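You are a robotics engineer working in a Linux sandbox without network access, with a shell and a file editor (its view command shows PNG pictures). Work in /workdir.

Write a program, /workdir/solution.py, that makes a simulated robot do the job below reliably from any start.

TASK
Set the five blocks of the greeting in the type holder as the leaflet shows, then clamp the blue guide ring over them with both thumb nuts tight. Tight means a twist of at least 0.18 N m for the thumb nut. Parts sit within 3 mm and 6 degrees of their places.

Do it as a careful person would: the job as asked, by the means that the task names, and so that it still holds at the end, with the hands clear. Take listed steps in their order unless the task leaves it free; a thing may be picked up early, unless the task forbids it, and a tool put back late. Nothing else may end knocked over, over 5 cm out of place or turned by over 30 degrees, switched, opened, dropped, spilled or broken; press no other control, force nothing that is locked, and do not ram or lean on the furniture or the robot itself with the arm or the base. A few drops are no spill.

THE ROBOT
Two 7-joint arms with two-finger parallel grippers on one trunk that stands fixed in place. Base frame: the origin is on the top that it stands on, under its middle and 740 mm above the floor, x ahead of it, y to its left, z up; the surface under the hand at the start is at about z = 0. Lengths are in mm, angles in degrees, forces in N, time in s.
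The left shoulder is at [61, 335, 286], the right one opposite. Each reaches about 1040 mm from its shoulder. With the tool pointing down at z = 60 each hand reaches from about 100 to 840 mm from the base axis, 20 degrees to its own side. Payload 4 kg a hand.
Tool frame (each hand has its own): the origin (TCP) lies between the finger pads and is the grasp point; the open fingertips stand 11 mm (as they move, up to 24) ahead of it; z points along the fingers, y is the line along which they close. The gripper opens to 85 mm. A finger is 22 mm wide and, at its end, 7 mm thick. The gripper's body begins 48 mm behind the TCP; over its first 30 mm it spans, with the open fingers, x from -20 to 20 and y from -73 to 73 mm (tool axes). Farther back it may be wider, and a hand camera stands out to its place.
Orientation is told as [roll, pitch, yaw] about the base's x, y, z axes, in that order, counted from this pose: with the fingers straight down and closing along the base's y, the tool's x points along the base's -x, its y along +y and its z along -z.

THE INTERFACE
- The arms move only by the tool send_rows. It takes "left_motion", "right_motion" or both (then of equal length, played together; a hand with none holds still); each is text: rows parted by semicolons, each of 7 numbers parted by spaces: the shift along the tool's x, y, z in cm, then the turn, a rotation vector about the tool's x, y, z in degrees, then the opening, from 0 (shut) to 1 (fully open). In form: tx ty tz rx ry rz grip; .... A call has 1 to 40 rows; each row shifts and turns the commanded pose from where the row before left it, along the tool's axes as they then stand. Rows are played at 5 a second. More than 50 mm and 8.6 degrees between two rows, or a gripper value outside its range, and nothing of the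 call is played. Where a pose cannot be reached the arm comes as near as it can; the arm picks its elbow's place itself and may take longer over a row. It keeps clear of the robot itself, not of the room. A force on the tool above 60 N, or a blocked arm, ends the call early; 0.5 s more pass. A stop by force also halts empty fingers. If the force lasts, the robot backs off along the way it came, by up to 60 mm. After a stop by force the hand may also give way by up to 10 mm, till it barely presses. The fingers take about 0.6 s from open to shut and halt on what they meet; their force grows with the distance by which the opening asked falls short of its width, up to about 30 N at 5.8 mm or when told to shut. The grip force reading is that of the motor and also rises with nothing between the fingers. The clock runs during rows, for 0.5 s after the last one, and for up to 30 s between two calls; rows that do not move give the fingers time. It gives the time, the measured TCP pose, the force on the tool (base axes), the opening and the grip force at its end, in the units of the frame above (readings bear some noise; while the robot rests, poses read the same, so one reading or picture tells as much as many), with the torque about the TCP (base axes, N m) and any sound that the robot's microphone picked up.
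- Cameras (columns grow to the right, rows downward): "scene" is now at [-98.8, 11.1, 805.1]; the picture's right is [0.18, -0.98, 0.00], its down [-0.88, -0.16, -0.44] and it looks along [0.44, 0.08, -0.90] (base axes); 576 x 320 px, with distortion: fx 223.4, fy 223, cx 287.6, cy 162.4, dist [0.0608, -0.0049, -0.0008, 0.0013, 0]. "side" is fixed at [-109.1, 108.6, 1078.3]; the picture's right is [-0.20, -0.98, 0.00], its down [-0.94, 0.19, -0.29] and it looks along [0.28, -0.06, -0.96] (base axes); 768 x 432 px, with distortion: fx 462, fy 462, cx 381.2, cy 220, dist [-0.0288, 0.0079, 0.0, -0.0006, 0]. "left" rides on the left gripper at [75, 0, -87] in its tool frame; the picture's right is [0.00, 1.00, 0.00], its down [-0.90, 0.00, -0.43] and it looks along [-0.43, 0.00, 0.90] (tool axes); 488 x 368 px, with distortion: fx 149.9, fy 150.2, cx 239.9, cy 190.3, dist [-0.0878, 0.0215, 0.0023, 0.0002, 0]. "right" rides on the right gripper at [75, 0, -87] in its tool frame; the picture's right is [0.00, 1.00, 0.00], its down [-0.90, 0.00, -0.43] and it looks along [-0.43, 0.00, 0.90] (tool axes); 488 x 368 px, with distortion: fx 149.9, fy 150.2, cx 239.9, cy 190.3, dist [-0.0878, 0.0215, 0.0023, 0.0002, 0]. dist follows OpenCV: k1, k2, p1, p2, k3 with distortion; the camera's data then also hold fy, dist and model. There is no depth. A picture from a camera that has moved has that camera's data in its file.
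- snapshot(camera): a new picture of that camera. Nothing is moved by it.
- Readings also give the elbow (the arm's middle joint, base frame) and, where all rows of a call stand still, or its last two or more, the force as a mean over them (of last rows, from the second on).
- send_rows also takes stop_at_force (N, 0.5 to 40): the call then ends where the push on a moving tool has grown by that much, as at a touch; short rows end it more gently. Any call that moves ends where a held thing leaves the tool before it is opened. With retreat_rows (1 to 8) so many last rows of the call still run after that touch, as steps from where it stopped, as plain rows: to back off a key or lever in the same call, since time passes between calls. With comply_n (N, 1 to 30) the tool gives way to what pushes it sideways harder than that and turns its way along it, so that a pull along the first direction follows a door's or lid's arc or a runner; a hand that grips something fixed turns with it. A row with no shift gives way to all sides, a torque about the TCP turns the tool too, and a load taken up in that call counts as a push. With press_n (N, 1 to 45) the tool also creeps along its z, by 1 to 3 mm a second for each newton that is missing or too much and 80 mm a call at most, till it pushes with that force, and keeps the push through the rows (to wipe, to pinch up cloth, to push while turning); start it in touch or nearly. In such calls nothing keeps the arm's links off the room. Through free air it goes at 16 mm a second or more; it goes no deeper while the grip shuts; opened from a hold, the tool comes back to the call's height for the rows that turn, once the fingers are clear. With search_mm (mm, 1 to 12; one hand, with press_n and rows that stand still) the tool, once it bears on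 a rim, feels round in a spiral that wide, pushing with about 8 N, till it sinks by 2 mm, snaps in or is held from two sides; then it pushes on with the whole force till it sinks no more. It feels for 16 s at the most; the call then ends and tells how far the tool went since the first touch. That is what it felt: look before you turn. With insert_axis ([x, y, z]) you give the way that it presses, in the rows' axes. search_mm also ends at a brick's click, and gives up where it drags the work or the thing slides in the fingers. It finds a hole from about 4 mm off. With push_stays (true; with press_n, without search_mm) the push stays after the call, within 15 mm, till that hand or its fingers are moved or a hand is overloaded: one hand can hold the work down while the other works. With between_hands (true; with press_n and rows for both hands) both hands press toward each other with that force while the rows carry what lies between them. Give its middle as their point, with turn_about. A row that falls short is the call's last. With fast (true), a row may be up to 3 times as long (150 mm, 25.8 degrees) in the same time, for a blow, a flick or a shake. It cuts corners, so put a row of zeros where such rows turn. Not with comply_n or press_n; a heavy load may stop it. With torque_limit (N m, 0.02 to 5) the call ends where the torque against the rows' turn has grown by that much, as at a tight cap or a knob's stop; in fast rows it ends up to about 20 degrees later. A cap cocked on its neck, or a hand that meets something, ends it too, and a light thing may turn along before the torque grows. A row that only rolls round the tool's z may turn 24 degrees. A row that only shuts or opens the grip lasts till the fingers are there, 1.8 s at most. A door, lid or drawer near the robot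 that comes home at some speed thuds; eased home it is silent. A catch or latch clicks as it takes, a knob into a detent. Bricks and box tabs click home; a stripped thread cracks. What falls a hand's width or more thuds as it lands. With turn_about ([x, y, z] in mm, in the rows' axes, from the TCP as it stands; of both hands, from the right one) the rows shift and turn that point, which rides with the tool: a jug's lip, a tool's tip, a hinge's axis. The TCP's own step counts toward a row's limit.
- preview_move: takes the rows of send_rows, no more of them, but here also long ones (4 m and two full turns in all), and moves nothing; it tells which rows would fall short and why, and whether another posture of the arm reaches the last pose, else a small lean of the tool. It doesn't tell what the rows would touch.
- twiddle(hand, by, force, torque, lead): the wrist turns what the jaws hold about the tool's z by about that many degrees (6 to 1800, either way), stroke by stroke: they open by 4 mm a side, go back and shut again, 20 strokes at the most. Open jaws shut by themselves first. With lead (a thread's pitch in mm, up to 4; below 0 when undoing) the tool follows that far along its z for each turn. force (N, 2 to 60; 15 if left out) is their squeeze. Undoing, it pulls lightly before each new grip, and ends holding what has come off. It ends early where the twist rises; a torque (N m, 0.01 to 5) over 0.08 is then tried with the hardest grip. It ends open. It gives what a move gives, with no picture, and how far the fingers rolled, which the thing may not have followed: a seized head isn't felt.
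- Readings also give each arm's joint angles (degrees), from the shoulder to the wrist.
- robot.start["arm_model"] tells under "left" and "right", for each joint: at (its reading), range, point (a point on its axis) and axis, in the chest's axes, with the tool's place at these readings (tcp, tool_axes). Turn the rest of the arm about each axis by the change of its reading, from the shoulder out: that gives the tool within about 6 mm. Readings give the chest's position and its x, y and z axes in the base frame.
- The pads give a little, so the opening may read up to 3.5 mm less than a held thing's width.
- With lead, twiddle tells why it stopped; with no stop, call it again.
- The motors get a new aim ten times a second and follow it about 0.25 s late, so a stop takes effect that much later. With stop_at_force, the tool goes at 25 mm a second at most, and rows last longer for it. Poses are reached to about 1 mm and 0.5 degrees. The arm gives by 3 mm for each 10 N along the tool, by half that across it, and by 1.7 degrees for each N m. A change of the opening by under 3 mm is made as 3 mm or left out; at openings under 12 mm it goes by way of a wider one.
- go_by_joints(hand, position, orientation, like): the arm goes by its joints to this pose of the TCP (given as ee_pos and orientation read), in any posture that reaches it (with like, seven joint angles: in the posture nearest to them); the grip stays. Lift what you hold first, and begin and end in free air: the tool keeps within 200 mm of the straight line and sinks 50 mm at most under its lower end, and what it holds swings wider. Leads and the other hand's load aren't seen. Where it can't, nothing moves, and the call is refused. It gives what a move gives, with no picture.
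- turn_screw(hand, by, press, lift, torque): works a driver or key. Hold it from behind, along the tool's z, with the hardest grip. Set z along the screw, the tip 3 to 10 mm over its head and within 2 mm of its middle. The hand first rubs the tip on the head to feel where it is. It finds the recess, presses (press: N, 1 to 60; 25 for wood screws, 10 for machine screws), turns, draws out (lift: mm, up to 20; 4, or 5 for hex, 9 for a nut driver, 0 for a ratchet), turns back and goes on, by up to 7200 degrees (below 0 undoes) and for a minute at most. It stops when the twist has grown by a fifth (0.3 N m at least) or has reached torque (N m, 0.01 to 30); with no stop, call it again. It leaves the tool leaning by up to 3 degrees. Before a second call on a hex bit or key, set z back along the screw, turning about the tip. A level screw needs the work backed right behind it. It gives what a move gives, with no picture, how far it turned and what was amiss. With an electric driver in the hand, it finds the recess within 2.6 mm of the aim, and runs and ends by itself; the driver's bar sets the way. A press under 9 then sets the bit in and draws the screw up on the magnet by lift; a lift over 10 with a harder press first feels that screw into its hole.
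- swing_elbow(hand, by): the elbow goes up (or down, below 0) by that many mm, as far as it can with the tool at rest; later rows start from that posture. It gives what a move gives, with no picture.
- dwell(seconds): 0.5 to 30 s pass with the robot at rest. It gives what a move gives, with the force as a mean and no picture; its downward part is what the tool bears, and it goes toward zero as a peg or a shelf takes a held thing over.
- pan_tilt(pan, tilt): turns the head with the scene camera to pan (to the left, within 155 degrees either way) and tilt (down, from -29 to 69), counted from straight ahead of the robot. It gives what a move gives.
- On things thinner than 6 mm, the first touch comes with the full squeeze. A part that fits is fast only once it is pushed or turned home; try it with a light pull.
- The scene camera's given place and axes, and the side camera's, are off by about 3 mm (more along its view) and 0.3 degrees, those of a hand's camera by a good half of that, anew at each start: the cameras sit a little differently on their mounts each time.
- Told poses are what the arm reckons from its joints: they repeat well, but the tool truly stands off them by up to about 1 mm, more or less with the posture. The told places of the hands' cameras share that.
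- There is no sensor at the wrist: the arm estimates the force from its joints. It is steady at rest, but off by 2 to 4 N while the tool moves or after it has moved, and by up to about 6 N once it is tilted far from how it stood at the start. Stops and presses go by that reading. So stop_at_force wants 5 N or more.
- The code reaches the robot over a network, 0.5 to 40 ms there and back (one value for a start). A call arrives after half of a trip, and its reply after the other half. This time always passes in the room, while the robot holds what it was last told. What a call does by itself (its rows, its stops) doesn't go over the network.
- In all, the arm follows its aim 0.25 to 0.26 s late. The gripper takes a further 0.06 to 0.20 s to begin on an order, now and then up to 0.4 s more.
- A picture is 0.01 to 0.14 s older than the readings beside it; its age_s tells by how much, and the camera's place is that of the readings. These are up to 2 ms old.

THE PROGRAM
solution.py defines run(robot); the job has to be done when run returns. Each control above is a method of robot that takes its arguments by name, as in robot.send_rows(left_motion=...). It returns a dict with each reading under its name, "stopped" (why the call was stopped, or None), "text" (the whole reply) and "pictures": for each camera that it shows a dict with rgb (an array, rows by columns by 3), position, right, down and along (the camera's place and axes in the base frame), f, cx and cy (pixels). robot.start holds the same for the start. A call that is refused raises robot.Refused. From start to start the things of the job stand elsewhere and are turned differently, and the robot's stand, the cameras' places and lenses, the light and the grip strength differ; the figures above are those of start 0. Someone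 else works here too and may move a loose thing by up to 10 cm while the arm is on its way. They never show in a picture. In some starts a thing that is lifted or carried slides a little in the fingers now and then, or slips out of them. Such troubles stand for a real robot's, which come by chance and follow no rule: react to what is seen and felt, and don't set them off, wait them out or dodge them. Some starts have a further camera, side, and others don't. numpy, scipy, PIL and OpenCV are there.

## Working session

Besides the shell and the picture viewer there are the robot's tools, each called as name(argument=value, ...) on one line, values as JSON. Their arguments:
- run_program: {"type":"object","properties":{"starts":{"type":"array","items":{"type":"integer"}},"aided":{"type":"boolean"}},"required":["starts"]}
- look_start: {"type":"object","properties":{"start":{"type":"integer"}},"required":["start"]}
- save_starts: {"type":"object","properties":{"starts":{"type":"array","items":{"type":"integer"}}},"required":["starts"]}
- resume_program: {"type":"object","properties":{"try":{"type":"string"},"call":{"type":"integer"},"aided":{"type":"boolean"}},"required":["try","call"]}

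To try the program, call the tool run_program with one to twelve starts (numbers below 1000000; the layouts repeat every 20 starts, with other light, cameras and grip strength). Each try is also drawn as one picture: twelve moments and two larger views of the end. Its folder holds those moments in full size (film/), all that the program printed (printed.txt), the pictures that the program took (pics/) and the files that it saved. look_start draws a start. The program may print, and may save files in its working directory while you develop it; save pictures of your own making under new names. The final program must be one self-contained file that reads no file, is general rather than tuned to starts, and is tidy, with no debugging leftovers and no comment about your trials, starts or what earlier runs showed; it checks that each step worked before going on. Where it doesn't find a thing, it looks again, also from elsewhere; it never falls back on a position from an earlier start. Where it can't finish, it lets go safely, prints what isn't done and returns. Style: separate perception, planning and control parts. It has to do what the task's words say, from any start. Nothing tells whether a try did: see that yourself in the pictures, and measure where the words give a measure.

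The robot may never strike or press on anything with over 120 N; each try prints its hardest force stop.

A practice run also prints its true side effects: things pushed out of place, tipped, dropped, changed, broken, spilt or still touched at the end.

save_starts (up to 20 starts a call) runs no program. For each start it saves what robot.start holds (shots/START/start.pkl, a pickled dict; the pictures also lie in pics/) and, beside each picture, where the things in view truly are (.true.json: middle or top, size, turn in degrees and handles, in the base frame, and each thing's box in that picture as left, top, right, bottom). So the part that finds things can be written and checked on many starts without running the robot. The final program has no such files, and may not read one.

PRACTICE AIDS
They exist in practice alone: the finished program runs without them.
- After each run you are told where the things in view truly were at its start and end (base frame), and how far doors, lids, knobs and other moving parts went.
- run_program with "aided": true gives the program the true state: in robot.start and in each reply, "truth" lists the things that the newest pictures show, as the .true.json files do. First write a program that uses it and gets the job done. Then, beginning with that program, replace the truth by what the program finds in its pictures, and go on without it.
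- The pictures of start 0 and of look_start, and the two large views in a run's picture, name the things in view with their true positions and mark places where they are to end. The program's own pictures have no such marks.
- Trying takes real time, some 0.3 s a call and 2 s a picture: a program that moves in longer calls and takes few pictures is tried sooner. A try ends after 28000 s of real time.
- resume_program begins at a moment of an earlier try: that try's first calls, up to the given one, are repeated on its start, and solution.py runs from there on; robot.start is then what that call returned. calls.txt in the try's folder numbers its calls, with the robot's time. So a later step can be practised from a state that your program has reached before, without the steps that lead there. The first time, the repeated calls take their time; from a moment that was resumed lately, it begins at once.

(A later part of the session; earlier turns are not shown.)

```bash
cd /workdir && cat src/m_arm.py src/n_cell.py
```

```text
# ======================================================================================
# Control: one arm
# ======================================================================================

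TOUCH_FORCE = 5.0
FULL_TWIST, TEST_TWIST, TIGHT_TWIST = 0.3, 0.25, 0.21       # N m
MAX_ROWS = 40
JOINT_SIGNS = {"right": np.ones(7), "left": np.array([-1.0, 1.0, -1.0, 1.0, -1.0, 1.0, -1.0])}


class Setback(Exception):
    """A step has not worked; it can be begun again."""


class GiveUp(Exception):
    """The job cannot be finished."""


@dataclass
class Load:
    kind: str
    grasp: Grasp
    hold: Pose              # the thing in the tool's frame
    astray: bool


class Arm:
    """Moves one hand, and keeps track of the pose that it is told (aim) and the one that it has (pose)."""

    def __init__(self, robot, side):
        self.robot, self.side = robot, side
        self.read(robot.start)
        self.aim = self.pose
        self.asked_opening = FULL_OPENING
        self.camera_to_tool = View(robot.start["pictures"][side]).told.inverse() @ self.pose
        self.mount = None
        self.load = None
        self.parked = False

    def read(self, reply):
        def reading(name):
            return np.array(reply[f"{self.side}_{name}"], float)

        self.pose = Pose(reading("ee_pos"), Rotation.from_euler("xyz", reading("orientation"), degrees=True).as_matrix() @ TOOL_DOWN)
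        self.opening = float(reading("grip_width"))
        self.elbow, self.joints = reading("elbow"), reading("joint angles") * JOINT_SIGNS[self.side]
        self.stopped = reply["stopped"] or ""
        self.reply = reply  #dbg

    @property
    def wrist(self):
        """The wrist's turn, counted on from the real angle of the last joint."""
        turned = self.joints[6] + self.joints[4] * np.cos(np.radians(self.joints[5]))
        return turned + wrap(polar(self.side, self.aim)[3] - turned)

    @property
    def is_turned_over(self):
        """Whether the shoulder is in a posture from which the elbow cannot come straight up."""
        return self.joints[1] < 0 or abs(self.joints[2]) > 110

    @property
    def load_points(self):
        return self.load.hold(outline_points(self.load.kind)) if self.load else None

    def solids(self):
        return arm_solids(self.side, self.pose, self.elbow)

    def snapshot(self):
        view = View(self.robot.snapshot(camera=self.side)["pictures"][self.side], opening=self.opening)
        view.tool = view.told @ self.camera_to_tool
        return view if self.mount is None else view.remount(self.mount)

    def motion(self, poses):
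        steps = (a.inverse() @ b for a, b in zip([self.aim, *poses], poses))
        rows = (" ".join(f"{v:.4f}" for v in (*step.p / 10, *turn_vector(step.R), self.asked_opening / FULL_OPENING)) for step in steps)
        return {self.side + "_motion": ";".join(rows)}

    def can_follow(self, poses):
        stride = -(-len(poses) // MAX_ROWS)
        try:
            text = self.robot.preview_move(**self.motion(poses[::-stride][::-1]))["text"]
        except self.robot.Refused:
            return False
        if "fall short" in text: note("preview", text[:300])  #dbg
        return "fall short" not in text

    def follow(self, poses, **options):
        """Go through the poses, one row each. Tells whether the last was reached without a touch."""
        self.parked = False
        for first in range(0, len(poses), MAX_ROWS):
            part, begin = poses[first:first + MAX_ROWS], self.aim
            self.read(self.robot.send_rows(**self.motion(part), **options))
            self.aim = part[-1]
            if self.stopped:
                self.take_stop(begin)
                return False
            miss = self.aim.step_to(self.pose)
            if np.linalg.norm(miss[:3]) > 12 or np.linalg.norm(miss[3:]) > 5:
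                self.aim = self.pose
                raise Setback("the arm fell short")
        return True

    def take_stop(self, begin):
        """Find the aim after a stop. Anything but a touch that was asked for is a setback."""
        way = self.aim.p - begin.p
        if "row's line" in self.stopped and np.linalg.norm(way) > 0.01:
            self.aim = self.aim.shifted(way * (way @ (self.pose.p - self.aim.p)) / (way @ way))
            return
        self.aim = self.pose
        raise Setback(self.stopped)

    def steps(self, start, goal, step, angle=6.0):
        way = start.step_to(goal)
        count = max(1, int(np.ceil(max(np.linalg.norm(way[:3]) / step, np.linalg.norm(way[3:]) / angle))))
        return [start.nudged(way * (i + 1) / count) for i in range(count)]

    def through(self, *goals, step=12.0, angle=6.0):
        """Straight from goal to goal."""
        poses = [pose for a, b in zip([self.aim, *goals], goals) for pose in self.steps(a, b, step, angle)]
        self.follow(poses + poses[-1:])

    def lower(self, by, slow=8.0, force=TOUCH_FORCE, step=1.5, way=UP):
        """Straight down, the last part slowly, till something is felt. Tells whether it was.
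        The force reading is coarse, so only a stop that comes again at the same height counts."""
        goal, last = self.aim.shifted(-way * by), np.inf
        while self.aim.p[2] > goal.p[2] + 0.3:
            brake = goal.shifted(way * min(slow, self.aim.p[2] - goal.p[2]))
            poses = self.steps(self.aim, brake, 5.0) + self.steps(brake, goal, step)
            if self.follow(poses, stop_at_force=force):
                return False
            if last - self.pose.p[2] < 0.8:
                return True
            last = self.pose.p[2]
        return True

    def settle(self, goal, tolerance=0.4, tries=3):
        """Come down onto a pose from just above it, and again till the reading agrees with it."""
        self.through(goal.shifted(UP * 4), goal)
        for _ in range(tries - 1):
            miss = self.pose.step_to(goal)
            if np.hypot(*miss[:2]) < tolerance and abs(miss[5]) < 0.7 * tolerance:
                break
            aim = self.aim.nudged(0.7 * miss)
            self.through(aim.shifted(UP * 4), aim)
        note("settle", self.pose.step_to(goal).round(2))  #dbg

    def grip(self, opening):
        self.asked_opening = float(np.clip(opening, 0, FULL_OPENING))
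        self.follow([self.aim] * 2)

    def travel(self, goal, obstacles):
        """Go to a pose on a way that is clear of the obstacles. Tells whether there was one."""
        for _ in range(2):
            self.trust_reading()
            ways = routes(self.side, self.aim, self.wrist, goal, self.opening, obstacles, self.load_points)
            poses = next(filter(self.can_follow, itertools.islice(ways, 5)), None)
            if poses is None:
                note("no way to", ps(goal))  #dbg
                return False
            self.follow(poses + poses[-1:])
            if np.linalg.norm(self.pose.p - goal.p) < 2.5:
                break
        self.raise_elbow()
        return True

    def trust_reading(self):
        """In free air the hand is where it is told to be; what stops have left uncertain ends here."""
        miss = self.aim.step_to(self.pose)
        if np.linalg.norm(miss[:3]) > 1.6 or np.linalg.norm(miss[3:]) > 0.8:
            self.aim = self.pose

    def twiddle(self, by, torque=FULL_TWIST):
        """Turn what is between the fingers along its thread. Gives the twist that stopped that, or zero."""
        self.read(self.robot.twiddle(hand=self.side, by=by, lead=THREAD_PITCH * float(np.sign(by)), torque=torque))
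        self.aim, self.asked_opening = self.pose, self.opening
        note("twiddle", self.pose.p, self.opening, self.reply["t"], [line for line in self.reply["text"].split("\n") if "rolled" in line or "strokes" in line])  #dbg
        slipped = re.search(r"about ([\d.]+) N m", self.stopped)
        return torque if "torque asked for" in self.stopped else float(slipped[1]) if slipped else 0.0

    def straighten(self):
        """High above the table: go by the joints into the posture with the elbow up."""
        arm = Posture(self.side, [self.aim])
        joints = np.r_[bearing(arm.outward[0]), arm.slant, 0.0, self.joints[3], np.ravel(arm.wrist_angles)] * JOINT_SIGNS[self.side]
        orientation = Rotation.from_matrix(self.aim.R @ TOOL_DOWN).as_euler("xyz", degrees=True)
        self.read(self.robot.go_by_joints(hand=self.side, position=self.aim.p.tolist(), orientation=orientation.tolist(), like=joints.tolist()))
        note("straightened", joints.round(), self.joints)  #dbg
        self.trust_reading()

    def raise_elbow(self):
        upright = Posture(self.side, [self.pose]).elbows[0]
        if np.linalg.norm(upright - self.elbow) > 110 and upright[2] - self.elbow[2] > 12:
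            self.read(self.robot.swing_elbow(hand=self.side, by=float(min(upright[2] - self.elbow[2], 400.0))))
            note("elbow", upright.round(), self.elbow, self.joints)  #dbg
            self.trust_reading()


# ======================================================================================
# Control: both arms and the cameras
# ======================================================================================

def hover(arm, tool, opening):
    """The pose above this one at which the hand and its load pass over everything."""
    return raised(tool, opening, SAFE_HEIGHT, arm.load_points, UP if arm.load else way_out(tool))


class Cell:
    """Lets one arm work while the other is out of the way, and keeps the picture of the world fresh."""

    def __init__(self, robot):
        self.robot = robot
        self.arms = {side: Arm(robot, side) for side in ARM_AXIS}
        self.fixed_cameras = [name for name in robot.start["pictures"] if name not in ARM_AXIS]
        self.head = robot.start["head pan, tilt"]
        self.world = None
        self.last_side = None

    def fixed_views(self):
        return [View(self.robot.snapshot(camera=name)["pictures"][name]) for name in self.fixed_cameras]

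    def head_views(self):
        """Pictures of the scene camera with the head turned to both sides."""
        for pan in (self.head[0] + 30, self.head[0] - 30):
            self.robot.pan_tilt(pan=float(pan), tilt=60.0)
            yield View(self.robot.snapshot(camera="scene")["pictures"]["scene"])
        self.robot.pan_tilt(pan=float(self.head[0]), tilt=float(min(self.head[1], 68.9)))

    def find_room(self):
        views = [View(picture) for picture in self.robot.start["pictures"].values()]
        leaflet = find_leaflet(views) or find_leaflet(views + list(self.head_views()))
        if leaflet is None:
            raise GiveUp("the leaflet is not to be seen")
        self.world = World(leaflet)
        for view in views:
            self.world.observe_table(view)

    def obstacles(self, arm):
        return solids(self.world) + self.arms[other(arm.side)].solids()

    def travel(self, arm, goals):
        """Go to the first of the poses that there is a way to. The other arm moves aside if it hangs over it."""
        idle = self.arms[other(arm.side)]
        for goal in itertools.islice(goals, 6):
            claimed = arm_solids(arm.side, goal, Posture(arm.side, [goal]).elbows[0])
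            if clearances(idle.side, [idle.aim], FULL_OPENING, claimed).min() < ARM_GAP:
                self.park(idle, claimed)
            if arm.travel(goal, self.obstacles(arm)):
                return True
        return False

    def park(self, arm, claimed=()):
        """Bring an arm up and out of the way; also out of the room that the other arm has claimed."""
        if claimed or not arm.parked:
            poses = parking_poses(arm.side, arm.aim, arm.wrist, self.world, self.obstacles(arm), claimed)
            if any(arm.travel(pose, self.obstacles(arm)) for pose in itertools.islice(poses, 6)):
                arm.parked = True
                if arm.is_turned_over:
                    arm.straighten()

    def park_both(self):
        for side in sorted(ARM_AXIS, key=lambda side: side != self.last_side):
            self.park(self.arms[side])

    def use(self, side):
        self.park(self.arms[other(side)])
        if self.arms[side].is_turned_over and not self.arms[side].load:
            self.park(self.arms[side])
        self.last_side = side
        return self.arms[side]

    def look(self, arm):
        view = arm.snapshot()
        log_view(view)  #dbg
        if arm.load:
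            view.hide([(view.tool @ arm.load.hold)(points) for points in hulls(arm.load.kind)])
        self.world.observe(view, arm.load and arm.load.kind)
        return view

    def overview(self, wide=False):
        self.park_both()
        for view in self.fixed_views() + (list(self.head_views()) if wide else []):
            self.world.observe(view)

    def inspect(self, point, side=None, wrist=None, aside=30.0):
        """Take a close picture of a point. Gives the view, or None."""
        def unhandiness(name):
            distance = apart(point, ARM_AXIS[name])
            return not 170 < distance < 760, self.arms[name].mount is None, name != self.last_side, abs(distance - HANDY_RADIUS)

        for name in [side] if side else sorted(ARM_AXIS, key=unhandiness):
            arm = self.arms[name]
            poses = list(itertools.islice(viewpoints(name, arm.aim, arm.wrist, point, self.world, wrist, aside), 0, 40, 7))
            if not poses:
                continue
            if arm.load:
                poses = [hover(arm, pose, arm.opening) for pose in poses]
            elif arm.asked_opening < FULL_OPENING:
                arm.grip(FULL_OPENING)
            if self.travel(self.use(name), poses):
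                return self.look(arm)
        return None

    def views_round(self, point, side=None, wrist=None):
        """Close pictures of a point: a steep one, and then one from each of three sides."""
        steep = self.inspect(point, side, wrist)
        if steep:
            yield steep
            arm = self.arms[self.last_side]
            wrists = (110, 0, -110) if arm.wrist > 0 else (-110, 0, 110)
            yield from filter(None, (self.inspect(point, arm.side, turned, 85.0) for turned in wrists))

    def examine(self, point, views):
        views = list(views)
        if len(views) > 1:
            self.world.sort_out(views, point)

    def follow_hints(self, visits):
        """Look closely at the things that have only been seen from afar, the likeliest first. Yields after each."""
        world = self.world

        def hints():
            return [t for t in world.things if t.view is None and t.kind != "rest" and not t.placed and world.on_table(t.pose.p, -20.0)]

        def dullness(hint):
            here = self.arms[self.last_side].pose.p if self.last_side else world.leaflet.p
            interest = min(hint.sureness, 1.5) + 2.5 * hint.astray + {"holder": 5.0, "ring": 1.5}.get(hint.kind, 0.0)
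            return hint.visits + apart(hint.pose.p, here) / 500 + apart(hint.pose.p, world.leaflet.p) // 600 - interest

        for _ in range(30):
            hint = min((t for t in hints() if t.visits < visits), key=dullness, default=None)
            if hint is None:
                return
            note("hint", hint.kind, hint.pose.p.round(), hint.visits, round(hint.sureness, 2), hint.astray)  #dbg
            point = hint.pose.p
            views = self.views_round(point, wrist=(None, 100, -100, 0)[hint.visits % 4])
            hint.visits += 1
            steep = next(views, None)
            if steep and world.holder and world.holder.view is steep and self.arms[self.last_side].mount is None:
                self.calibrate(self.arms[self.last_side])
            if steep and hint in hints() and hint.kind != "holder" and (world.fallen or hint.visits > 2):
                self.examine(point, [steep, *views])
            yield

    def ways_to_look(self):
        """Looks from ever more places. Yields after each."""
        yield from self.follow_hints(1 if self.world.fallen else 2)
        self.overview()
        yield from self.follow_hints(3)
        if self.world.holder:
            self.examine(self.world.holder.pose.p, self.views_round(self.world.holder.pose.p))
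            yield
        self.world.forget(self.world.fallen)
        self.overview(wide=True)
        yield from self.follow_hints(4)
        for depth, sign in ((90, 1), (260, -1), (430, 1)):
            for along in np.linspace(-380, 380, 5) * sign:
                point = self.world.leaflet((along, -depth, 0))
                if self.world.on_table(point, 0.0) and self.inspect(point):
                    yield
                    yield from self.follow_hints(3)

    def search(self):
        """Look till the holder and all the parts are accounted for."""
        world = self.world
        if world.missing and all(world.missing for _ in self.ways_to_look()):
            raise GiveUp(f"not found: {', '.join(world.missing)}")
        world.forget([t for t in world.things if t.kind in PARTS and not t.placed and t.view is None])

    def calibrate(self, arm):
        """Learn how the camera sits on the hand from three views of the holder."""
        wrists = (100, 0, -100) if arm.wrist > 0 else (-100, 0, 100)
        views = list(filter(None, (self.inspect(self.world.holder.pose.p, arm.side, wrist) for wrist in wrists)))
        if len(views) > 1:
            mount, fit = fit_mount(views, holder_shape, level_at(self.world.holder.pose, 0.0))
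            note("mount", mount, ps(fit.pose), round(fit.share, 2), fit.count)  #dbg
            if fit.share > 0.65 and np.abs(mount[:3]).max() < 7:
                arm.mount = mount
                self.world.move_holder(fit.pose, views[-1])
                return
        raise Setback("the holder could not be measured")
```

```bash
cd /workdir && cat src/o_skills.py src/z_job.py
```

```text
# ======================================================================================
# Control: taking things and setting them down
# ======================================================================================

RING_IN_HAND = np.array([3.0, 3.0, 3.0, 3.0, 3.0, 3.0])


def lift_clear(arm):
    rise = hover(arm, arm.aim, arm.opening).p - arm.aim.p
    if rise[2] > 0.5:
        slow = arm.aim.shifted(rise * min(10.0 / rise[2], 1.0))
        arm.follow(arm.steps(arm.aim, slow, 4.0) + arm.steps(slow, arm.aim.shifted(rise), 12.0))


def measure_load(arm, view, limit):
    """Where a picture shows the held thing in the hand; None unless that is within a limit of where it should be."""
    kind, expected = arm.load.kind, view.tool @ arm.load.hold
    if kind == "ring":
        pose = fit_ring([view.blinded(0)], expected, RING_IN_HAND)
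    else:
        likeness, shift = find_mark(view, kind, expected, 8.0)
        note("likeness", round(likeness, 2))  #dbg
        pose = expected @ Pose(shift) if likeness > 0.5 else None
    note("in hand", kind, pose and arm.load.hold.step_to(view.tool.inverse() @ pose).round(2))  #dbg
    return view.tool.inverse() @ pose if pose and slide(expected, pose) < limit else None


def check_hold(arm, view, ring_limit=2.2):
    """Gives the load's pose in the hand. A picture tells all of that for the ring, but little for a
    block or a nut: when they have slid, they have to be set down and taken anew."""
    hold = measure_load(arm, view, ring_limit if arm.load.kind == "ring" else 1.2)
    if hold is None:
        raise Setback(f"the {arm.load.kind} has slid in the fingers")
    return hold


def check_grip(arm):
    if arm.opening < arm.load.grasp.width - 3.0:
        raise Setback(f"the {arm.load.kind} has left the fingers")


def take(arm, thing, grasp):
    """From above a thing, go down and grip it."""
    tool = thing.pose @ grasp.tool
    way = way_out(tool)
    arm.through(hover(arm, tool, grasp.opening))
    if arm.lower(arm.aim.p[2] - tool.p[2], 12.0 * thing.astray, way=way) and arm.pose.p[2] > tool.p[2] + 1.5:
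        raise Setback(f"the fingers met something over the {thing.kind}")
    if abs(arm.pose.p[2] - tool.p[2]) > 0.6:
        arm.through(arm.aim.shifted(way * 4), arm.aim.shifted(way * 0.7 * (tool.p[2] - arm.pose.p[2])))
    arm.grip(0.0)
    note("grip", thing.kind, arm.opening, tool.step_to(arm.pose).round(1))  #dbg
    if not -2.5 < arm.opening - grasp.width < 1.2:
        arm.grip(grasp.opening)
        raise Setback(f"the grip on the {thing.kind} is not as wide as it should be")
    hold = grasp.tool.inverse()
    hold.p[::2] = arm.pose.inverse()(thing.pose.p)[::2]
    arm.load = Load(thing.kind, grasp, hold, thing.astray)


def release(arm):
    """Open the fingers and go up. Gives the pose in which the thing was let go."""
    pose = arm.pose @ arm.load.hold
    arm.grip(arm.load.grasp.release)
    arm.load = None
    lift_clear(arm)
    return pose


def set_down(cell, arm, planned=()):
    """Put the held thing on the table, in the first pose, planned or near by, that can be reached and is seen to be free."""
    load, world = arm.load, cell.world
    near = planned[0].p if planned else arm.pose.p
    for target in itertools.islice(itertools.chain(planned, drop_off(arm.side, load.kind, load.grasp, near, world)), 24):
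        tool = target @ load.hold.inverse()

        def has_room():
            return is_free(world, load.kind, target, solids(world), 4.0) and can_set_down(arm.side, target, load.grasp, solids(world))

        if has_room() and cell.travel(arm, [hover(arm, tool, arm.opening)]) and cell.look(arm) and has_room():
            arm.lower(arm.aim.p[2] - tool.p[2] + 3.0, 14.0)
            note("set down", load.kind, (arm.pose.p[2] - tool.p[2]).round(1))  #dbg
            pose = release(arm)
            world.things.append(Thing(load.kind, pose if load.astray else level_at(pose, target.p[2]), astray=load.astray))
            return
    raise Setback(f"no place to set the {load.kind} down")


def slide_holder(cell, arm, move):
    take(arm, move.thing, move.grasp)
    arm.through(move.target @ move.grasp.tool, step=4.0, angle=1.5)
    lag = arm.aim.step_to(arm.pose)
    arm.through(arm.aim.nudged(lag * [1, 1, 0, 0, 0, 1]))
    cell.world.move_holder(level_at(release(arm), 0.0), None)


# ======================================================================================
# Control: putting things into their seats
# ======================================================================================

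NUT_OPENING = 2 * NUT_RADIUS + 13
PUSH = 1.3                  # how far the hand is sent past a wall, to bring a block against it
PECKS = [radius * heading(angle) for radius, angles in ((0.0, [0]), (0.6, (0, 180, 90, 270)), (1.2, range(45, 405, 45)), (1.8, range(0, 360, 40)))
         for angle in angles]


def bring_to_holder(cell, arm, seat):
    """Carry the load over its seat, and measure it and the holder in one picture. The seat is in the holder's frame."""
    world, load = cell.world, arm.load
    for _ in range(4):
        before = world.holder.pose
        tool = before @ seat @ load.hold.inverse()
        ahead = tool.R[:, 0] * [-1, -1, 0]
        if not cell.travel(arm, (hover(arm, tool, arm.opening).shifted(ahead * by) for by in (35.0, 15.0, 0.0))):
            raise Setback("no way to the holder")
        view = cell.look(arm)
        check_grip(arm)
        hold, load.hold = load.hold, check_hold(arm, view, 15.0)
        if slide(hold, load.hold) > 2.2:
            load.grasp = replace(load.grasp, tool=load.hold.inverse())
            continue
        if world.holder.view is not view:
            cell.inspect(world.holder.pose.p, arm.side)
        if world.holder.view is None:
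            break
        if apart(before.p, world.holder.pose.p) < 8 and abs(wrap(before.yaw - world.holder.pose.yaw)) < 5:
            if can_seat(arm.side, load.kind, world.holder.pose @ seat, load.grasp, round_holder(world)):
                return
            break
    raise Setback("the holder is not where it can be filled")


def line_up(arm, tool, tolerance):
    """Bring the hand exactly to a pose just above the holder, and see that its load has stayed put."""
    arm.settle(tool, tolerance)
    view = arm.snapshot()
    log_view(view)  #dbg
    check_hold(arm, view)


class Slot:
    """Tool poses that put the held block at a shift from its slot, with its foot at a height."""

    def __init__(self, arm, holder):
        self.arm, self.hold = arm, arm.load.hold
        self.origin = holder @ Pose((*SLOTS[arm.load.kind], BLOCK_HEIGHT / 2))

    def block(self, x, y, height):
        return self.origin @ Pose((x, y, height))

    def __call__(self, x, y, height):
        return self.block(x, y, height) @ self.hold.inverse()

    @property
    def place(self):
        """The held block's shift, and the height of its foot."""
        return self.origin.inverse()((self.arm.pose @ self.hold).p)

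    def shift(self, x, y, z=0.0):
        return self.arm.aim.shifted(self.origin.R @ [x, y, z])

    def lower_to(self, height, slow=8.0, step=1.5):
        self.arm.lower(self.place[2] - height, slow, step=step)
        note("height", self.place.round(1))  #dbg
        return self.place[2]


def seat_outer_block(arm, slot, alone):
    """A block of the top or bottom row goes in with room to spare, and is then pushed into its corner.
    The second of a row comes ever nearer to its neighbour, till it gets past the pocket's rim."""
    out_x, out_y = np.sign(SLOTS[arm.load.kind])
    x, y = out_x * (-2.0 if alone else 1.5), -2.0 * out_y
    arm.through(slot(x, y, SAFE_HEIGHT))
    line_up(arm, slot(x, y, POCKET_FLOOR + BLOCK_HEIGHT + 3), 0.8)
    if not alone:
        if slot.lower_to(PLATE_TOP + 5, 0.0) > PLATE_TOP + 8:
            raise Setback("a block caught on its neighbour")
        for nearer in (0.2, -0.35, -0.9, -1.45):
            arm.settle(slot(out_x * nearer, y, PLATE_TOP + 2.5), 0.3)
            if slot.lower_to(PLATE_TOP - 4, step=0.7) < PLATE_TOP - 2.5:
                break
        else:
            raise Setback("a block finds no room beside its neighbour")
    if slot.lower_to(POCKET_FLOOR - 2.5, 6.0) > POCKET_FLOOR + 3.5:
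        raise Setback("a block caught on the pocket's rim")
    push = POCKET_PLAY + PUSH
    arm.through(slot.shift(0, 0, 1.0), slot.shift((out_x * push - x) * alone, out_y * push - y, 1.0), step=1.0)
    note("pushed", slot.place.round(1), arm.reply[arm.side + "_wrist_force"])  #dbg
    release(arm)


def seat_last_block(cell, arm, slot):
    """The middle row fills the gap: it is worked in edge first, and let go when it is in the pocket."""
    tops, spare = POCKET_FLOOR + BLOCK_HEIGHT, 3.0
    sign = wedge_sides(arm.side, slot.block(0, 0, POCKET_FLOOR), arm.load.grasp, round_holder(cell.world))[0]

    def tilted(y, height, share=1.0):
        return wedged(slot.block(0, sign * y, height), sign, share) @ slot.hold.inverse()

    arm.through(slot(0, 0, SAFE_HEIGHT), tilted(POCKET_PLAY - spare, tops + 12), angle=4.0)
    line_up(arm, tilted(POCKET_PLAY - spare, tops + 3), 0.6)
    start = arm.pose.p[2]
    felt = arm.lower(8.5)
    depth = start - arm.pose.p[2] - 3
    note("wedge", felt, round(depth, 1))  #dbg
    if depth < 0.5:
        raise Setback("the last block finds no gap")
    offset = tilted(POCKET_PLAY - spare, tops - depth).step_to(arm.aim)
    height = tops - depth + (0.8 if felt else 3.0)
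    arm.through(*(tilted(y, height).nudged(offset) for y in (POCKET_PLAY - spare, POCKET_PLAY + 1.0)), step=1.0)
    arm.follow([tilted(POCKET_PLAY + 1.0, height, share).nudged(offset) for share in np.linspace(0.9, 0, 10)])
    note("upright", slot.place.round(1), arm.reply[arm.side + "_wrist_force"])  #dbg
    if slot.lower_to(tops - 7) > tops - 5:
        raise Setback("the last block caught on its neighbours")
    above = slot.shift(0, -sign * (POCKET_PLAY + 1.0), PLATE_TOP + 1.5 - slot.place[2])
    for x in (0.0, 0.6, -0.6, 1.2, -1.2, 0.3, -0.3, 1.8, -1.8):
        start = above.shifted(slot.origin.R[:, 0] * x)
        arm.through(start.shifted(UP * 4), start, step=3.0)
        if slot.lower_to(PLATE_TOP - 2.2) < PLATE_TOP - 1.3:
            release(arm)
            return
    raise Setback("the last block caught on the pocket's rim")


def feel_top(arm, point):
    """Press with shut fingers on a face that should be at this point. Gives how much higher it is."""
    yaw = arm.aim.yaw_and_lean()[0]
    arm.grip(0.0)
    start = max(point[2] + 13, SAFE_HEIGHT - 12)
    arm.through(Pose.tool((*point[:2], start + finger_reach(0.0)), yaw))
    arm.lower(start - point[2] + 2.5, 15.0, 8.0)
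    excess = arm.pose.p[2] - finger_reach(0.0) - point[2]
    note("pressed", round(excess, 1))  #dbg
    lift_clear(arm)
    return excess


def peck(arm, tool, above, depth, needed):
    """Come down over a seat at one small shift after another, till the load goes on by `needed`. Tells whether it did."""
    arm.through(hover(arm, tool, arm.opening))
    line_up(arm, tool.shifted(UP * above), 0.35)
    centre = arm.aim
    for count, shift in enumerate(PECKS):
        if count:
            start = centre.shifted(tool.R @ shift * [1, 1, 0])
            arm.through(arm.aim.shifted(UP * (centre.p[2] + 3 - arm.aim.p[2])), start.shifted(UP * 3), start, step=4.0)
        arm.lower(depth, depth)
        note("peck", shift[:2].round(1), tool.step_to(arm.pose).round(1))  #dbg
        if centre.p[2] - arm.pose.p[2] > needed:
            return True
    return False


def seat_ring(arm, target):
    tool = target @ arm.load.hold.inverse()
    above = STUD_TOP - COLLAR_TOP + 2.5
    if not peck(arm, tool, above, above + 2.0, 8.0):
        raise Setback("the ring does not go onto the studs")
    for shift in PECKS[1:10]:
        if arm.pose.p[2] - tool.p[2] < 2.2:
            release(arm)
            return
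        arm.through(tool.shifted(UP * 7 + tool.R @ shift * [1, 1, 0]), step=3.0)
        arm.lower(9.0)
        note("wiggle", shift[:2].round(1), tool.step_to(arm.pose).round(1))  #dbg
    raise Setback("the ring does not go down over the blocks")


def turn_tight(arm, height):
    """Turn the nut in the fingers down till the twist has twice shown that it is tight. Tells whether it has.
    From the second go on, the hand is kept near a height at which it has a full hold of the seated nut."""
    tight = [arm.twiddle(1800) >= TIGHT_TWIST]
    while sum(tight) < 2 and len(tight) < 8:
        if abs(arm.pose.p[2] - height) > 3.0:
            arm.through(arm.aim.shifted(UP * (height - arm.aim.p[2])), step=2.0)
        torque = TEST_TWIST if any(tight) or len(tight) > 3 else FULL_TWIST
        tight.append(arm.twiddle(120 if tight[-1] else 1800, torque) >= TIGHT_TWIST)
    arm.grip(NUT_OPENING)
    lift_clear(arm)
    return any(tight)


def unscrew(arm, tool):
    """Take the nut that lies at this tool pose off its stud. Tells whether it is in the fingers."""
    arm.grip(NUT_OPENING)
    arm.through(hover(arm, tool, NUT_OPENING), tool, step=5.0)
    for _ in range(6):
        arm.twiddle(-1800)
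        if arm.opening < 2 * NUT_RADIUS + 1.2:
            arm.asked_opening = 0.0
            return True
    return False


def screw_on(arm, target):
    """Put the nut on its stud and turn it tight. It has to be felt right down on the ring, or it comes off again."""
    load, tool = arm.load, target @ arm.load.hold.inverse()
    above = STUD_TOP - COLLAR_TOP - RING_THICK + 2.5
    if not peck(arm, tool, above, above, 7.0):
        raise Setback("the nut does not go onto its stud")
    arm.load = None
    tight = turn_tight(arm, tool.p[2] + 2.0)
    excess = feel_top(arm, target(UP * NUT_HEIGHT / 2))
    if tight and abs(excess) < 2.5:
        return
    if not unscrew(arm, tool.shifted(UP * max(excess, 0.0))):
        raise GiveUp("a nut neither comes tight nor off again")
    arm.load = load
    raise Setback("the nut does not come tight")


# ======================================================================================
# The job
# ======================================================================================

PATIENCE = 24               # steps in a row that may go by without one more part in its seat


class Job:
    """Takes one step after another, each chosen by what is known at the time."""

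    def __init__(self, robot):
        self.cell = Cell(robot)
        self.troubles = (Setback, robot.Refused)
        self.main = None            # the side of the arm that fills the holder
        self.checked = True         # whether the holder has been looked into since a hand was last busy with a part

    @property
    def world(self):
        return self.cell.world

    @property
    def to_do(self):
        return self.world.to_do if self.world else PARTS

    def run(self):
        try:
            self.work()
            outcome = "Done: the greeting is set, and the ring is clamped with both nuts tight."
        except GiveUp as reason:
            outcome = f"Not done: {', '.join(self.to_do)} ({reason})."
        finally:
            self.wind_up()
        print(outcome)

    def work(self):
        fewest, idle = len(PARTS), 0
        while idle < PATIENCE:
            checkpoint(self)  #dbg
            try:
                self.recover()
                if self.checked and not self.to_do:
                    return
                self.step()
            except self.troubles as trouble:
                print("Trying again:", trouble)
            idle += 1
            if len(self.to_do) < fewest:
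                fewest, idle, self.world.shunned = len(self.to_do), 0, []
        raise GiveUp("too many setbacks")

    def step(self):
        if self.main is None:
            return self.prepare()
        self.cell.search()
        self.world.free_covered_seats()
        strays = [thing for thing in self.world.things if thing.astray]
        if strays:
            return self.clear(max(strays, key=lambda thing: thing.pose(np.vstack(hulls(thing.kind)))[:, 2].max() + (thing.kind == "lovely")))
        if not self.checked:
            return self.check_holder()
        if not is_workable(self.main, self.world.holder.pose, self.world):
            return self.shift_holder()
        if self.cell.arms[self.main].mount is None:
            return self.cell.calibrate(self.cell.use(self.main))
        return self.deliver(self.to_do[0])

    def prepare(self):
        """Find all the things, and choose the arm that fills the holder and the way round that the greeting stands."""
        if self.world is None:
            self.cell.find_room()
        self.cell.overview()
        self.cell.search()
        holder = self.world.holder
        options = [(side, holder.pose @ Pose.level((0, 0, 0), yaw)) for side in ARM_AXIS for yaw in (0, 180)]
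        self.main, holder.pose = min(options, key=lambda option: burden(*option, self.world))
        report(self.world)  #dbg

    def check_holder(self):
        """See that all that has been put into the holder sits right. Under a tight nut nothing can move."""
        if len(self.to_do) < len(PARTS) and not self.world.is_clamped:
            views = list(itertools.islice(self.cell.views_round(self.world.holder.pose.p, self.main), 2))
            if self.world.holder.view not in views:
                raise Setback("the holder could not be looked into")
            self.world.check_placed(views)
        self.checked = not self.world.fallen

    def shift_holder(self):
        move = holder_slide(self.main, self.main, self.world) or holder_slide(other(self.main), self.main, self.world)
        if move is None:
            raise GiveUp("the holder stands where no hand can fill it")
        arm = self.cell.use(move.side)
        if self.approach(arm, move):
            self.checked = False
            slide_holder(self.cell, arm, move)

    def clear(self, stray):
        move = clearing_move(self.main, stray, self.world)
        if move is None:
            stray.doubt()
            self.world.shunned = []
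            raise Setback(f"no hand can take the {stray.kind} as it lies")
        self.carry_out(move)

    def deliver(self, kind):
        moves = list(filter(None, (next_move(self.main, thing, self.world) for thing in self.world.all(kind))))
        if moves:
            self.carry_out(max(moves, key=lambda move: move.final))
        else:
            self.world.one(kind).astray = True

    def approach(self, arm, move):
        """Bring the open hand over a thing and look. Gives the thing if it still lies as planned."""
        thing, grasp, planned = move.thing, move.grasp, move.thing.pose
        arm.grip(grasp.opening)
        if not self.cell.travel(arm, [hover(arm, planned @ grasp.tool, grasp.opening)]):
            self.world.shunned.append(planned @ grasp.tool)
            raise Setback(f"no way to the {thing.kind}")
        if thing.astray:
            return thing
        view = self.cell.look(arm)
        if thing in self.world.things and thing.view is not view:
            view = self.cell.inspect(planned.p, arm.side)
        for found in self.world.all(thing.kind):
            turned = 0.0 if thing.kind == "nut" else wrap(found.pose.yaw - planned.yaw)
            if view and found.view is view and apart(found.pose.p, planned.p) < 8 and abs(turned) < 8:
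                ignored = [found] + [t for t in self.world.things if t.placed and thing.kind == "holder"]
                return found if can_lower(arm.side, found.pose @ grasp.tool, grasp.opening, solids(self.world, ignored, 1.5)) else None
        if thing.view is not view:
            thing.view = None
        return None

    def carry_out(self, move):
        note("move", move.thing.kind, move.side, move.final, move.thing.astray, move.grasp.turns_left, "from", ps(move.thing.pose), "to", ps(move.target), "tool", ps(move.thing.pose @ move.grasp.tool), move.grasp.width)  #dbg
        seat = self.world.holder.pose.inverse() @ move.target
        arm = self.cell.use(move.side)
        thing = self.approach(arm, move)
        if thing is None:
            return
        self.pick_up(arm, thing, move)
        if not move.final:
            return set_down(self.cell, arm, [move.target])
        bring_to_holder(self.cell, arm, seat)
        self.seat(arm, thing.kind, self.world.holder.pose @ seat)

    def pick_up(self, arm, thing, move):
        if move.final or thing.astray:
            self.checked = False
        try:
            take(arm, thing, move.grasp)
        except Setback:
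            self.world.shunned.append(thing.pose @ move.grasp.tool)
            thing.doubt()
            raise
        self.world.forget([thing])
        for stray in self.world.things:
            if stray.astray:
                stray.doubt()
        if move.final:
            arm.load.hold = measure_load(arm, arm.snapshot(), 3.0) or arm.load.hold
        lift_clear(arm)
        check_grip(arm)

    def seat(self, arm, kind, target):
        """Put the held part into its seat. The last block is pressed home."""
        thing = Thing(kind, target, placed=True)
        if kind == "nut":
            screw_on(arm, target)
        elif kind == "ring":
            seat_ring(arm, target)
        elif kind == "lovely":
            seat_last_block(self.cell, arm, Slot(arm, self.world.holder.pose))
        else:
            alone = not any(self.world.one(name, placed=True) for name, (_, y) in SLOTS.items() if y == SLOTS[kind][1])
            seat_outer_block(arm, Slot(arm, self.world.holder.pose), alone)
        self.world.things.append(thing)
        if kind == "lovely" and feel_top(arm, target(UP * BLOCK_HEIGHT / 2)) > 2.5:
            thing.doubt()

    def recover(self):
        """Bring the hands up clear and empty. What has slipped out of one is looked for where it fell."""
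        for arm in self.cell.arms.values():
            if arm.load and arm.load.kind == "holder":
                self.world.move_holder(level_at(release(arm), 0.0), None)
            if arm.load:
                arm.grip(0.0)
                if arm.opening < 4.0:
                    self.world.things.append(Thing(arm.load.kind, level_at(arm.pose @ arm.load.hold, 8.0), astray=True))
                    arm.load, self.checked = None, False
            lift_clear(arm)
            if arm.load:
                set_down(self.cell, arm)

    def wind_up(self):
        """End with the hands empty and out of the way. With no better place, a load is let go on what is under it."""
        for in_place in (False, False, True) if self.world else ():
            try:
                for arm in self.cell.arms.values():
                    if arm.load and in_place:
                        arm.lower(lowest_point(arm.aim, arm.opening, arm.load_points) + 3.0, 50.0)
                        release(arm)
                self.recover()
                self.cell.park_both()
                return
            except self.troubles as trouble:
                print("While clearing up:", trouble)


def run(robot):
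    Job(robot).run()
```

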